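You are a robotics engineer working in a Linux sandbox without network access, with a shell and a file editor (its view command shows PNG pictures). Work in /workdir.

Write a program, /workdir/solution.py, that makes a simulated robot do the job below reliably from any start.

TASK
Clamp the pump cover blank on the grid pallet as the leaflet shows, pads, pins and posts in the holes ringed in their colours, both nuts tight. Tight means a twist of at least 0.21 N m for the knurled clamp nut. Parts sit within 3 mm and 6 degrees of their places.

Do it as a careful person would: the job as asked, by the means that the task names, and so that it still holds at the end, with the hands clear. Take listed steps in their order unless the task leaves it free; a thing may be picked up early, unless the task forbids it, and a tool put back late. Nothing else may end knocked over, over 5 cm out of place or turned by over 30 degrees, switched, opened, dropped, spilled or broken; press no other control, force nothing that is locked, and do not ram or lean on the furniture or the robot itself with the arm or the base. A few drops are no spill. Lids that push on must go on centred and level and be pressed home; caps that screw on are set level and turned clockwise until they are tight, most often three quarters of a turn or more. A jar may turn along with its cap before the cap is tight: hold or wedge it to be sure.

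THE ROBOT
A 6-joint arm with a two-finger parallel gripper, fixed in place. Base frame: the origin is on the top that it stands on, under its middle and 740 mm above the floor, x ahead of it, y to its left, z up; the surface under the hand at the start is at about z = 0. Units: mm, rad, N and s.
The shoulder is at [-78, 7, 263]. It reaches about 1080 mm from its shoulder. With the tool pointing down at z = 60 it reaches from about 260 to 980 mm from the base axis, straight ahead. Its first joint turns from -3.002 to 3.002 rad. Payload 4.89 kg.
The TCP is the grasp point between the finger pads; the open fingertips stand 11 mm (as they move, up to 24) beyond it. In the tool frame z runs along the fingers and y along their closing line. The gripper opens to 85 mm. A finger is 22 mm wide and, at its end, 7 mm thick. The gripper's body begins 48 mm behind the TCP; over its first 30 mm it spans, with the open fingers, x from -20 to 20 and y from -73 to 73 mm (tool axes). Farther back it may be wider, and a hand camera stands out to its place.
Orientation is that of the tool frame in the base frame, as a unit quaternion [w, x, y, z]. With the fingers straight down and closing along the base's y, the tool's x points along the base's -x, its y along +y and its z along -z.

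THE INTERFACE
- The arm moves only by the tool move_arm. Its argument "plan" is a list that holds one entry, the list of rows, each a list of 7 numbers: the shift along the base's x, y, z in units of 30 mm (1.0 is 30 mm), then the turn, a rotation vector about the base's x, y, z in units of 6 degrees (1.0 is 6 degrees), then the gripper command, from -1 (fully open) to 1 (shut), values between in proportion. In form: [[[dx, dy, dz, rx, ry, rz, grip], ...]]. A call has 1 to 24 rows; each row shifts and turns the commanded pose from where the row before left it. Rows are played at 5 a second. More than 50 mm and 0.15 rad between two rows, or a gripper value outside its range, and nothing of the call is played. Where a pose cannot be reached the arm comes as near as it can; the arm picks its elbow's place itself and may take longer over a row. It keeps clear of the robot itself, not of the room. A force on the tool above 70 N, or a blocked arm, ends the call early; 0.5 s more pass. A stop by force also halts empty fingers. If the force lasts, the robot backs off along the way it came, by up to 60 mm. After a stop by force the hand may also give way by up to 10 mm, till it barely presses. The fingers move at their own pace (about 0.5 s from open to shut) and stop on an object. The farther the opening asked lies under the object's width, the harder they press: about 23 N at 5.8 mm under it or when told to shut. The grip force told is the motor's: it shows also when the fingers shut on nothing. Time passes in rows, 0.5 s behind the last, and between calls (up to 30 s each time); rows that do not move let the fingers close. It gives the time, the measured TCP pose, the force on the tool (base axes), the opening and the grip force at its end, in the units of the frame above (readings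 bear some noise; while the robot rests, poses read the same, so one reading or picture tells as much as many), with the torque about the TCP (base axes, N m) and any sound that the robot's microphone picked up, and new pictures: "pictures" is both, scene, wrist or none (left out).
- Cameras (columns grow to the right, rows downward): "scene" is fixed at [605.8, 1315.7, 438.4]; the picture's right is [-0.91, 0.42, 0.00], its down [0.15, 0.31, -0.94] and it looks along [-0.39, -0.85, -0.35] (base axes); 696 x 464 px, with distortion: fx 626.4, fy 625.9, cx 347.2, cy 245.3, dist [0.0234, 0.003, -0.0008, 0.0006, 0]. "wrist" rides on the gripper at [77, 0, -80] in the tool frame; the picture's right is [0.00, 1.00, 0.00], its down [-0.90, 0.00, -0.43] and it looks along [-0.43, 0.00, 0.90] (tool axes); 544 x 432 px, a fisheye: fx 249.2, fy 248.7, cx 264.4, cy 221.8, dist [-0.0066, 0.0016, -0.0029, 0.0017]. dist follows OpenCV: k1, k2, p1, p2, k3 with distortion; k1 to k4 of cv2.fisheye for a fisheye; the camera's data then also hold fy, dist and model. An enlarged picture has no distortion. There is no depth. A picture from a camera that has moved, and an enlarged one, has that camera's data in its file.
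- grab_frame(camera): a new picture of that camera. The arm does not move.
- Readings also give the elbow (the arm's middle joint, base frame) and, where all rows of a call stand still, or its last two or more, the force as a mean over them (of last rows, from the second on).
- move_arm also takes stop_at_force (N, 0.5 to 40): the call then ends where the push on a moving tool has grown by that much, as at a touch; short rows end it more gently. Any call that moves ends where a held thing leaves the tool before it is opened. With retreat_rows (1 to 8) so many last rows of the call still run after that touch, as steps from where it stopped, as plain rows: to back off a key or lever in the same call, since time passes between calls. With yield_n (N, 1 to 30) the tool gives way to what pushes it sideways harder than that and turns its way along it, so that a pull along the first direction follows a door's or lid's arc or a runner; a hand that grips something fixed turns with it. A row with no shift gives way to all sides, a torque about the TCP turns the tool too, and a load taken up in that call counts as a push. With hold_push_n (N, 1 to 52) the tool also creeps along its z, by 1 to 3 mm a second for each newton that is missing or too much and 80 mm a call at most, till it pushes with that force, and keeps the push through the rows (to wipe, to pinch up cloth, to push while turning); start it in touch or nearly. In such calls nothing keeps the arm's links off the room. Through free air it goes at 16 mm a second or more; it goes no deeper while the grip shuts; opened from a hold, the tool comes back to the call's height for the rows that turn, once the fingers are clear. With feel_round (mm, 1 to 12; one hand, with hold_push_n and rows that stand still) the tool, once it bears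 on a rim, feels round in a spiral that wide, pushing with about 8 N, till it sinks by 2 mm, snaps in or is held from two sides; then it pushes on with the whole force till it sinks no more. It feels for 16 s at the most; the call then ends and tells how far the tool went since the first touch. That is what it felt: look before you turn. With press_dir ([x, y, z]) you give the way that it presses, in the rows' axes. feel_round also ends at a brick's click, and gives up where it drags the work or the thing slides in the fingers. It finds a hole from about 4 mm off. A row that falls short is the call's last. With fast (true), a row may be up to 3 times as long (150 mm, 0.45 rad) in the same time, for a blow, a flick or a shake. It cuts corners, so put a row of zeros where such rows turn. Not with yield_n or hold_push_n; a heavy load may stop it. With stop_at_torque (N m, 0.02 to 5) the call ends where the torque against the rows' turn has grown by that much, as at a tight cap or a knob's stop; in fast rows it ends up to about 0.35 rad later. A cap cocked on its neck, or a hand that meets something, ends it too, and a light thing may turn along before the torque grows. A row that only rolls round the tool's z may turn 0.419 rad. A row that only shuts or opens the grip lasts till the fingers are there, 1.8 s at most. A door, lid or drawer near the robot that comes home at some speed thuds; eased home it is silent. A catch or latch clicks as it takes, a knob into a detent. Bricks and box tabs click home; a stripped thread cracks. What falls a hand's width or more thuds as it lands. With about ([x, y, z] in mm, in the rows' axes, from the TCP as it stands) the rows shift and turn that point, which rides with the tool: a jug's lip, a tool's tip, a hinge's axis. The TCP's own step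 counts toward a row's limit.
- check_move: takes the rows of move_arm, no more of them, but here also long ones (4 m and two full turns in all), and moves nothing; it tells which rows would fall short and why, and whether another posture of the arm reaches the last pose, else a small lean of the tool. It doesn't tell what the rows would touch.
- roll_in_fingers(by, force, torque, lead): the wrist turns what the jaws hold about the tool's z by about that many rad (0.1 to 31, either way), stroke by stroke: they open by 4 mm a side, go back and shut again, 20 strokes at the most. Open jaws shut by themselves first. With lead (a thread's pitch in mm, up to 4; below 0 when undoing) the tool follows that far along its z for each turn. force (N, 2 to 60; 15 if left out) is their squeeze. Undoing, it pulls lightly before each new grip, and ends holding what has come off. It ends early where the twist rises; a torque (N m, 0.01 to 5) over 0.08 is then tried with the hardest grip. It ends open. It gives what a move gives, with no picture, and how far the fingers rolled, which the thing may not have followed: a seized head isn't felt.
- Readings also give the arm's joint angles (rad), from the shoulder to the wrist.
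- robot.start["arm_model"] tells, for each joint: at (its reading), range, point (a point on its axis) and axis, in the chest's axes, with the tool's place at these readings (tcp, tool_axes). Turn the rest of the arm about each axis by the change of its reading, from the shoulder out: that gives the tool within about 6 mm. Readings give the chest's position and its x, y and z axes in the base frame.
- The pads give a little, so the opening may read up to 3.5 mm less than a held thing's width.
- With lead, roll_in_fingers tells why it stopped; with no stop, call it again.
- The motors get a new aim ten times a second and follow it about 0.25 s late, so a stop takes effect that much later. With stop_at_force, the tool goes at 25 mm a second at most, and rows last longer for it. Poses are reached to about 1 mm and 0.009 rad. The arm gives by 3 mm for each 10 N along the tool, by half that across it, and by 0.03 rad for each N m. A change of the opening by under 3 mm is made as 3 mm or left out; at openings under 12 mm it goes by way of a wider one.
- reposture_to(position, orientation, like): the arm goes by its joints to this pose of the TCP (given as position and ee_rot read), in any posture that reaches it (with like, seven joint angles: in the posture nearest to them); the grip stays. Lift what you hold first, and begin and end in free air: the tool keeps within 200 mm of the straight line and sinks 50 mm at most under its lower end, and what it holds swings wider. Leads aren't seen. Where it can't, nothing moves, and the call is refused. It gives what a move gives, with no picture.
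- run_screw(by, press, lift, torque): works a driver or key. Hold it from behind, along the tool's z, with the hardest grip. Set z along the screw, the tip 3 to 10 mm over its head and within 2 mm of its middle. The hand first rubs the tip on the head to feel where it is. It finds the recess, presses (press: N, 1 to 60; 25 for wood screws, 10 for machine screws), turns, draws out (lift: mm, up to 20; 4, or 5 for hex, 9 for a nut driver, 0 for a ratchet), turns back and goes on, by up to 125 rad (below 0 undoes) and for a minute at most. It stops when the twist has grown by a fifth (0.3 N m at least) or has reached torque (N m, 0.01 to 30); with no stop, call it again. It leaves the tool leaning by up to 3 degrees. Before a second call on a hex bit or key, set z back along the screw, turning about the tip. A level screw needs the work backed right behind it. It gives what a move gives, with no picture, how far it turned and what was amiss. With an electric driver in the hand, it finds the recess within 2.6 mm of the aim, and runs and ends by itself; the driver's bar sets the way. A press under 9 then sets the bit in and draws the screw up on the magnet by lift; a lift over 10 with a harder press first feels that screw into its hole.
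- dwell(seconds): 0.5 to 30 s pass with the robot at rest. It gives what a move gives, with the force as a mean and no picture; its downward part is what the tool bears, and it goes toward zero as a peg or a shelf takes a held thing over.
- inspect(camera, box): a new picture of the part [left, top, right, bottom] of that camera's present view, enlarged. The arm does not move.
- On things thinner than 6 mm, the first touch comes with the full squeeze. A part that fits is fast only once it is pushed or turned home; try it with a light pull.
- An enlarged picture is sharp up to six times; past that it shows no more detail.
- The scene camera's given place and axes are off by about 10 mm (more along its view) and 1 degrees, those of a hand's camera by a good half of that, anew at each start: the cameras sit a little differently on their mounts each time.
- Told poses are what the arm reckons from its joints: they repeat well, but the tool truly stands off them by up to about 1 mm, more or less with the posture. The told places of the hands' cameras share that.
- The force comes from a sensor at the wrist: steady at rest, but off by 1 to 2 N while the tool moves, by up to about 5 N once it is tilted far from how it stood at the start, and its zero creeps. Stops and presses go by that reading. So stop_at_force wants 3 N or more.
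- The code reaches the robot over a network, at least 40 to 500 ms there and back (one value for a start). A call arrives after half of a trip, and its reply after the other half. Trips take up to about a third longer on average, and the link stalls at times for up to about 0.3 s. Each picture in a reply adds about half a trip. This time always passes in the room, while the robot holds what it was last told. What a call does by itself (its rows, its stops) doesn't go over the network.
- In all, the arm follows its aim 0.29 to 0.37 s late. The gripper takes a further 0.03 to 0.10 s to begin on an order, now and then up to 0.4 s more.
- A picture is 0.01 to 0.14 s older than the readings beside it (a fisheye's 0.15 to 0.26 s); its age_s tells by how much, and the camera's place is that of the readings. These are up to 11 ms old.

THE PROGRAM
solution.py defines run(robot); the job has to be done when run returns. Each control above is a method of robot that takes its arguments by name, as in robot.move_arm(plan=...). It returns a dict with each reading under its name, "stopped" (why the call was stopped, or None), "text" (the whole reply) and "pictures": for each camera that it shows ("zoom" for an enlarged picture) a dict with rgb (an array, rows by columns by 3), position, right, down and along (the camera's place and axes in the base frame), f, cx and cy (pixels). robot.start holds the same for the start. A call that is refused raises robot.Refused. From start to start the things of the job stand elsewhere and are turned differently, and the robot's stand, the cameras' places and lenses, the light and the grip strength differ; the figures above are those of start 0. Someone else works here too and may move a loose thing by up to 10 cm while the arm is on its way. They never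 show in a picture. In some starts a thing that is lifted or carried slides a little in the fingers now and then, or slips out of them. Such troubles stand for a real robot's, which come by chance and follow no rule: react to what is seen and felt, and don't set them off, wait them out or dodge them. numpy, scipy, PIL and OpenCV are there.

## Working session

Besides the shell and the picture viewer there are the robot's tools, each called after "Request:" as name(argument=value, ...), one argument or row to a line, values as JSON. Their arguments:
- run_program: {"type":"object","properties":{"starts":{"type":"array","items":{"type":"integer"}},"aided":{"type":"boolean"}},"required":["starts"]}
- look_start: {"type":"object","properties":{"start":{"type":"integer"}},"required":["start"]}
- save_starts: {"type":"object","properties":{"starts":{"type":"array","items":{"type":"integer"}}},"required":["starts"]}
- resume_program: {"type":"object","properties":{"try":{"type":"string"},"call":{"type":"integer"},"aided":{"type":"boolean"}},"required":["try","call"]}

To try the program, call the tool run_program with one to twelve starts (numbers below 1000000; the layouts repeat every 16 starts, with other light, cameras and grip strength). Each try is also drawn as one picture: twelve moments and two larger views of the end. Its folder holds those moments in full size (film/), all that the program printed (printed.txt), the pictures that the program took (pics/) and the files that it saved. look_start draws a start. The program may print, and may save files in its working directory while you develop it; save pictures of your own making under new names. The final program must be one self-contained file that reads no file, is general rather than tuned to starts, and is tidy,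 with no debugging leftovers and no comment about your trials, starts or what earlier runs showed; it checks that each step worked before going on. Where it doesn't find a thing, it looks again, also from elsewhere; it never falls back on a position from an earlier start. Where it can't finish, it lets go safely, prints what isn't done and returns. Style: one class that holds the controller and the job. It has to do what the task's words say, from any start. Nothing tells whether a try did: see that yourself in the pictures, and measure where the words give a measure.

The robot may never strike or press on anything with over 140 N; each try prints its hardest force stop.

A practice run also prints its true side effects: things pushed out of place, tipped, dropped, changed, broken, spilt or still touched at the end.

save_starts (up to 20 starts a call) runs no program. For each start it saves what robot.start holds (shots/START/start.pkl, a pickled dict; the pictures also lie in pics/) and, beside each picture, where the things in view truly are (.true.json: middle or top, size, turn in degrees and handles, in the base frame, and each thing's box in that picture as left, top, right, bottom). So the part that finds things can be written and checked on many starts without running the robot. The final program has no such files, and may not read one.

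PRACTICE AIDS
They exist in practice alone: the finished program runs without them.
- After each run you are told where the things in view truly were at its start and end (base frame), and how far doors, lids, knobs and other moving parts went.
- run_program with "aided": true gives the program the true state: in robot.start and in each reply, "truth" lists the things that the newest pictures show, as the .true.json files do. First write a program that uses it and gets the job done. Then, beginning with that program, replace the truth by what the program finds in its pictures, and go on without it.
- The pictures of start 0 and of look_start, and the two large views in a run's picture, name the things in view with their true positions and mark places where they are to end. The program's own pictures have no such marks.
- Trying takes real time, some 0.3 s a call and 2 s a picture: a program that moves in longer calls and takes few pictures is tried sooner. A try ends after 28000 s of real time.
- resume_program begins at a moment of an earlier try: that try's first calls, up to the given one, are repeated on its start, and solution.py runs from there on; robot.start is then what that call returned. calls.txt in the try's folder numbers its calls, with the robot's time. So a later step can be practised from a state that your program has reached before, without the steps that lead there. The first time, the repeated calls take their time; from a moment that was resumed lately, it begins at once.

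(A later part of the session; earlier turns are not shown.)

View /workdir/runs/056_start7020/film.png

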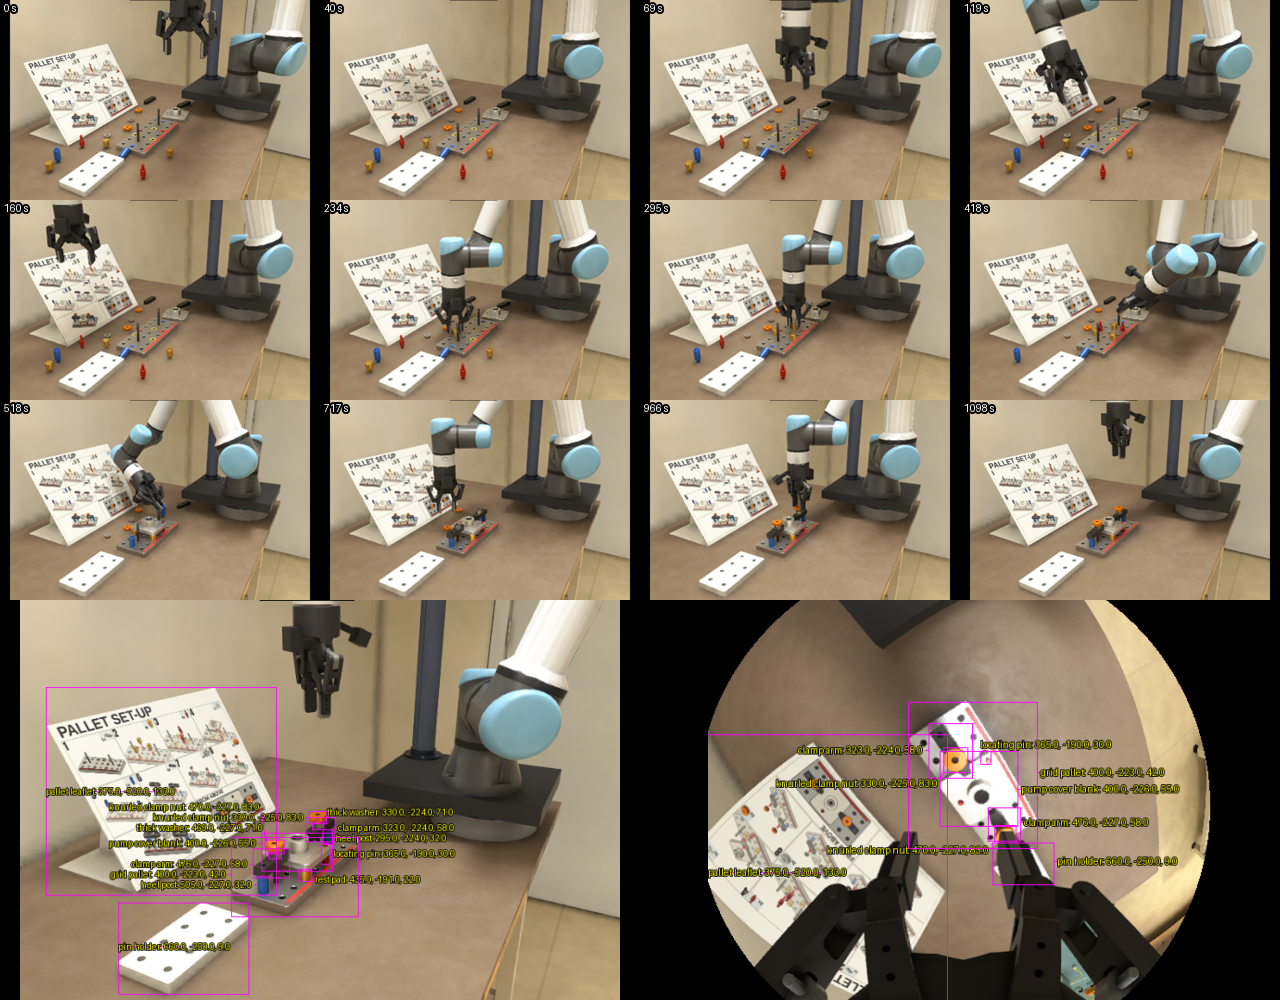

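```bash
cd /workdir && cat > t_end.py <<'E'
import cv2,glob,numpy as np
def sheet(ims,cols,name):
    while len(ims)%cols: ims.append(np.zeros_like(ims[0]))
    cv2.imwrite(name,np.vstack([np.hstack(ims[i:i+cols]) for i in range(0,len(ims),cols)]))
for run in '055','056':
    ims=[]
    for d in sorted(glob.glob(f'runs/{run}_start*')):
        im=cv2.resize(cv2.imread(sorted(glob.glob(d+'/film/*.png'))[-1]),(522,348),interpolation=cv2.INTER_AREA)
        cv2.putText(im,d[-4:],(5,20),0,0.7,(255,0,255),2); ims.append(im)
    sheet(ims,3,f'end_{run}.png')
d='runs/056_start7020'
calls=[l.split() for l in open(d+'/calls.txt')]
ins=[int(c[0]) for c in calls if len(c)>3 and c[3].startswith('inspect')]
z=sorted(glob.glob(d+'/pics/*_zoom.png'))
ims=[]
for n,f in zip(ins,z):
    if 170<=n<=226:
        im=cv2.resize(cv2.imread(f),(360,300),interpolation=cv2.INTER_AREA); cv2.putText(im,str(n),(5,20),0,0.7,(255,0,255),2); ims.append(im)
sheet(ims,4,'pin_7020.png')
E
python t_end.py
```

```text
(no output)
```

View /workdir/end_055.png

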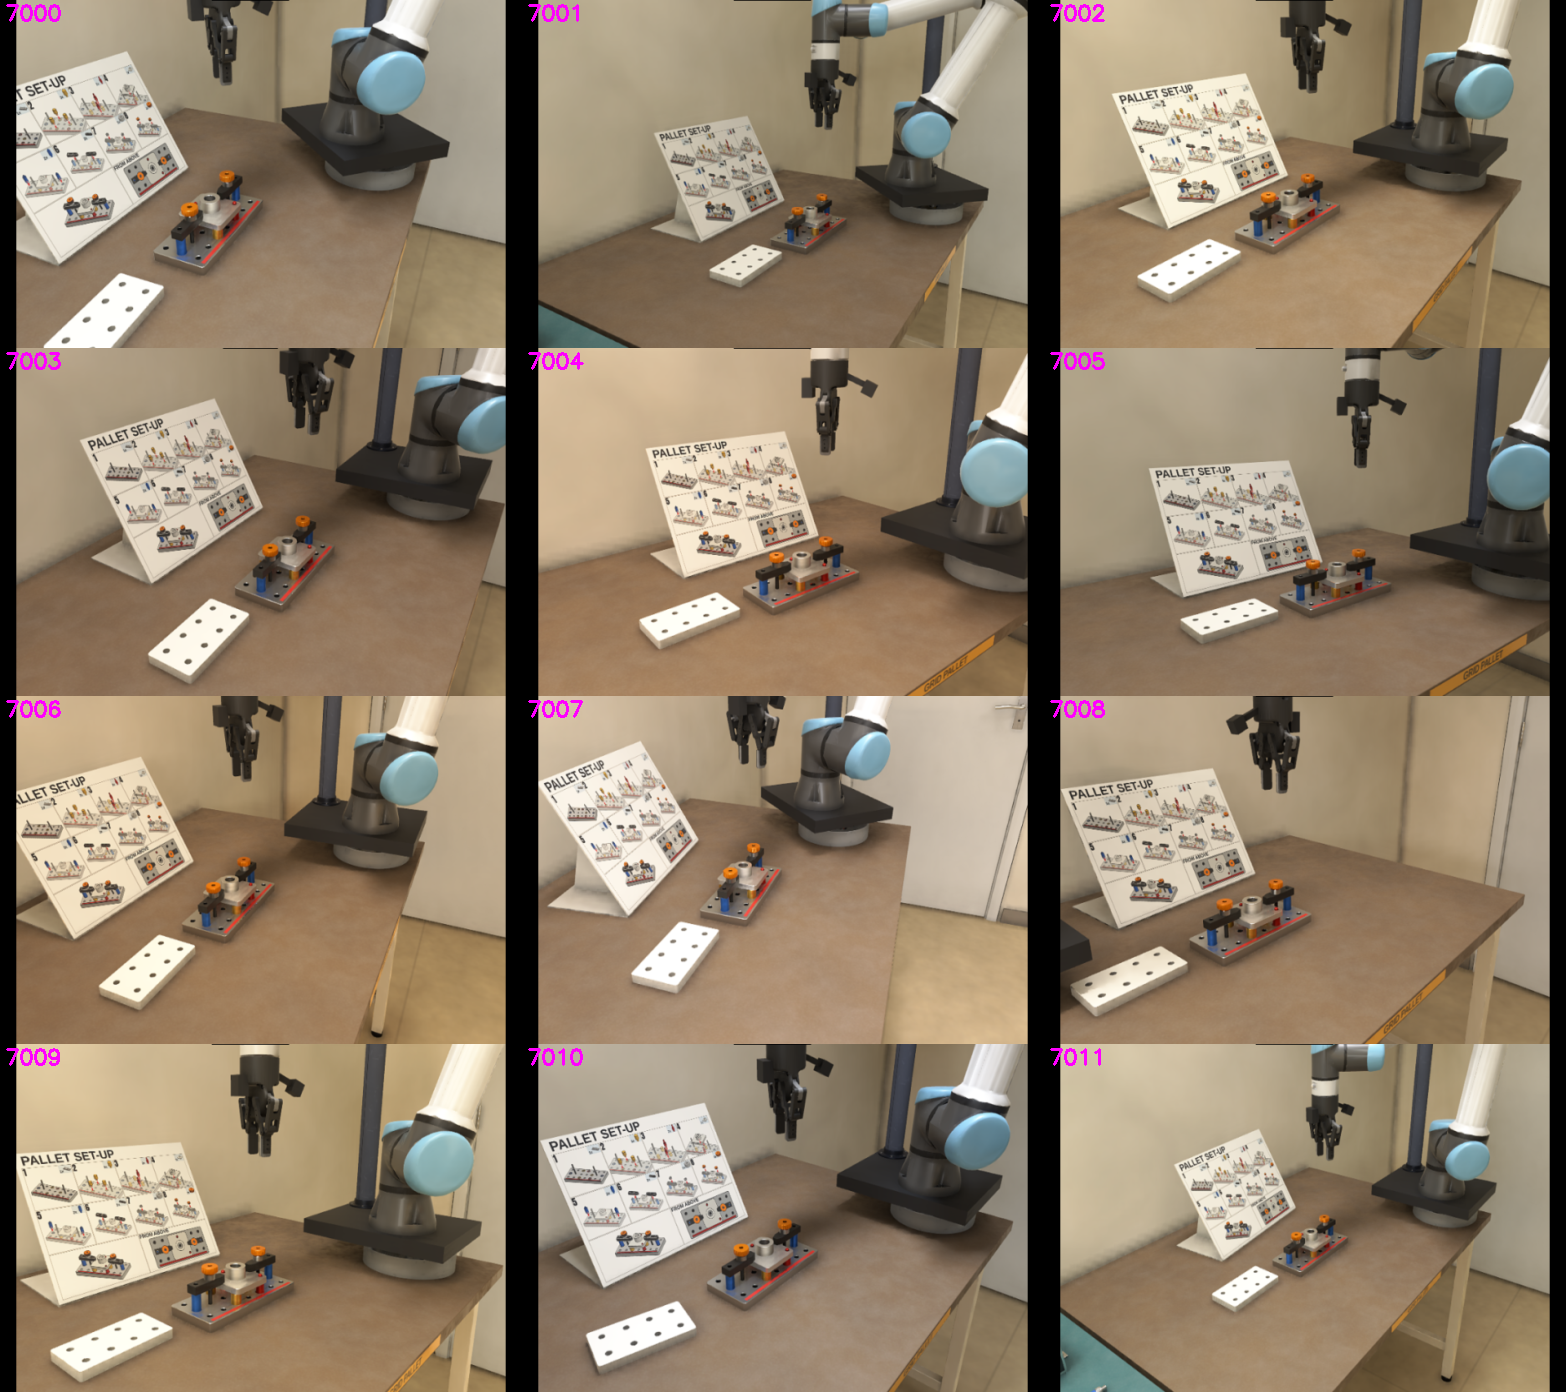

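View /workdir/end_056.png

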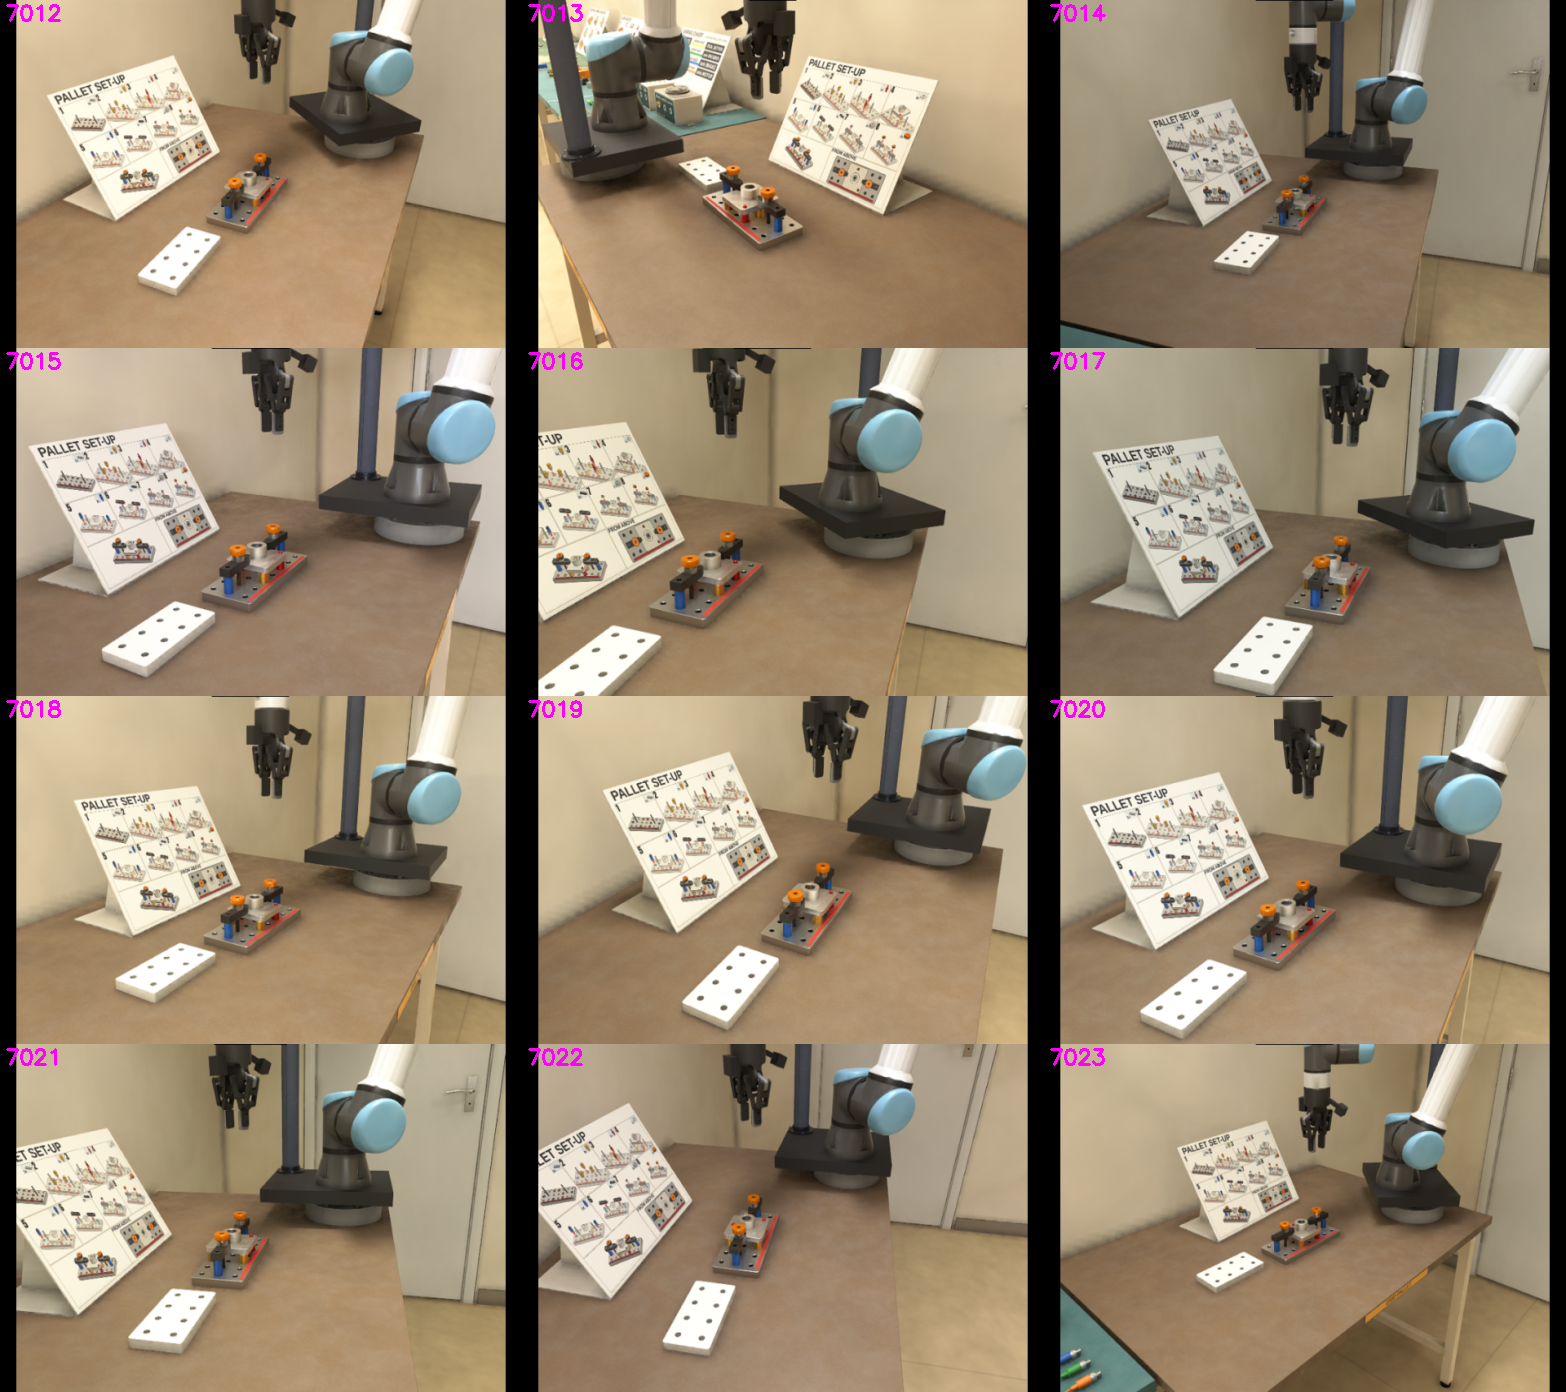

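View /workdir/pin_7020.png

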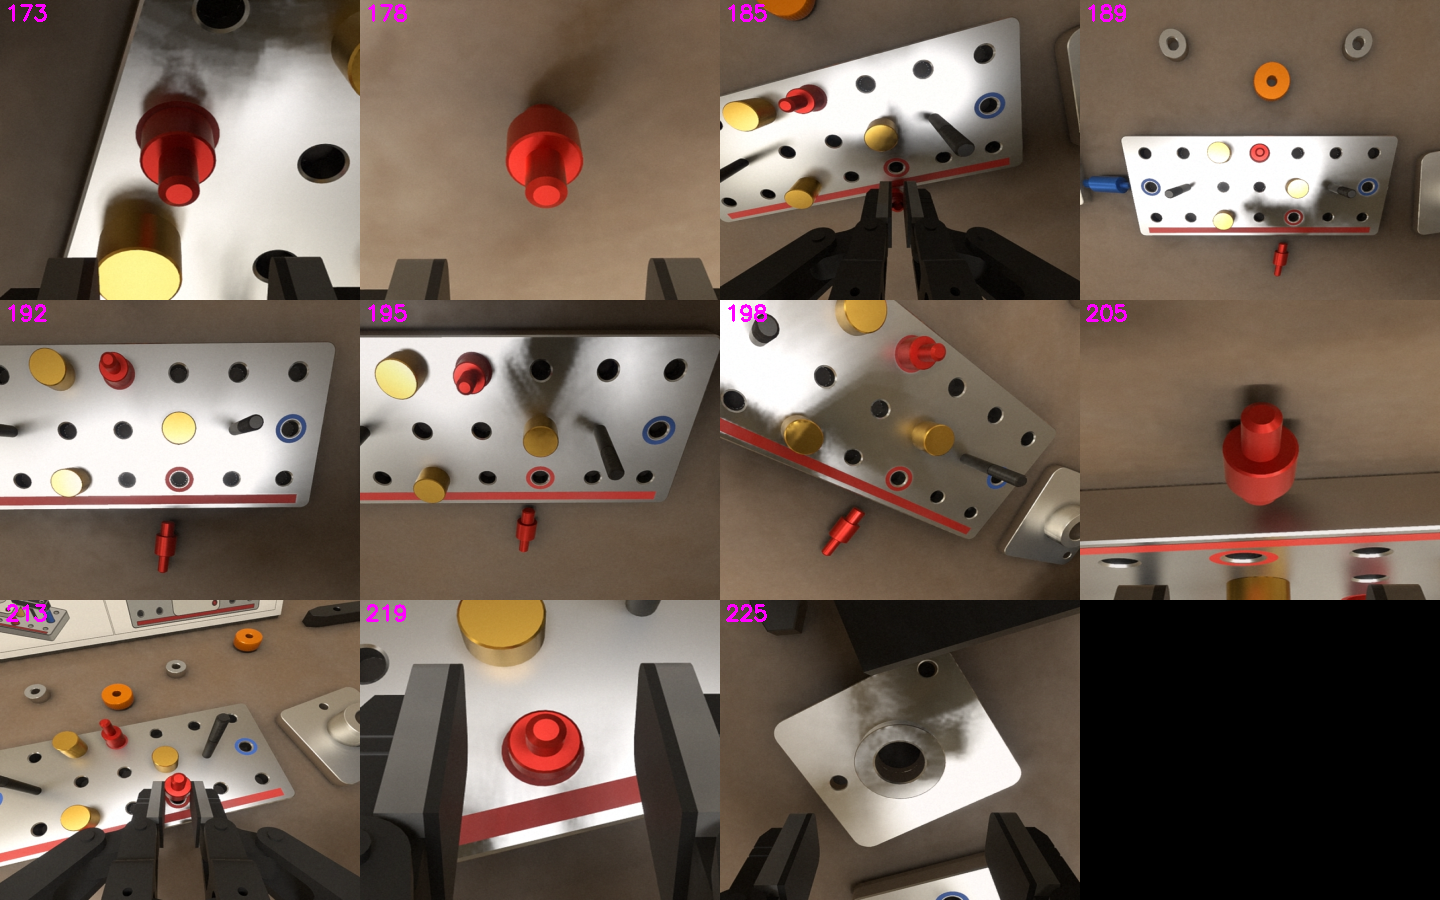

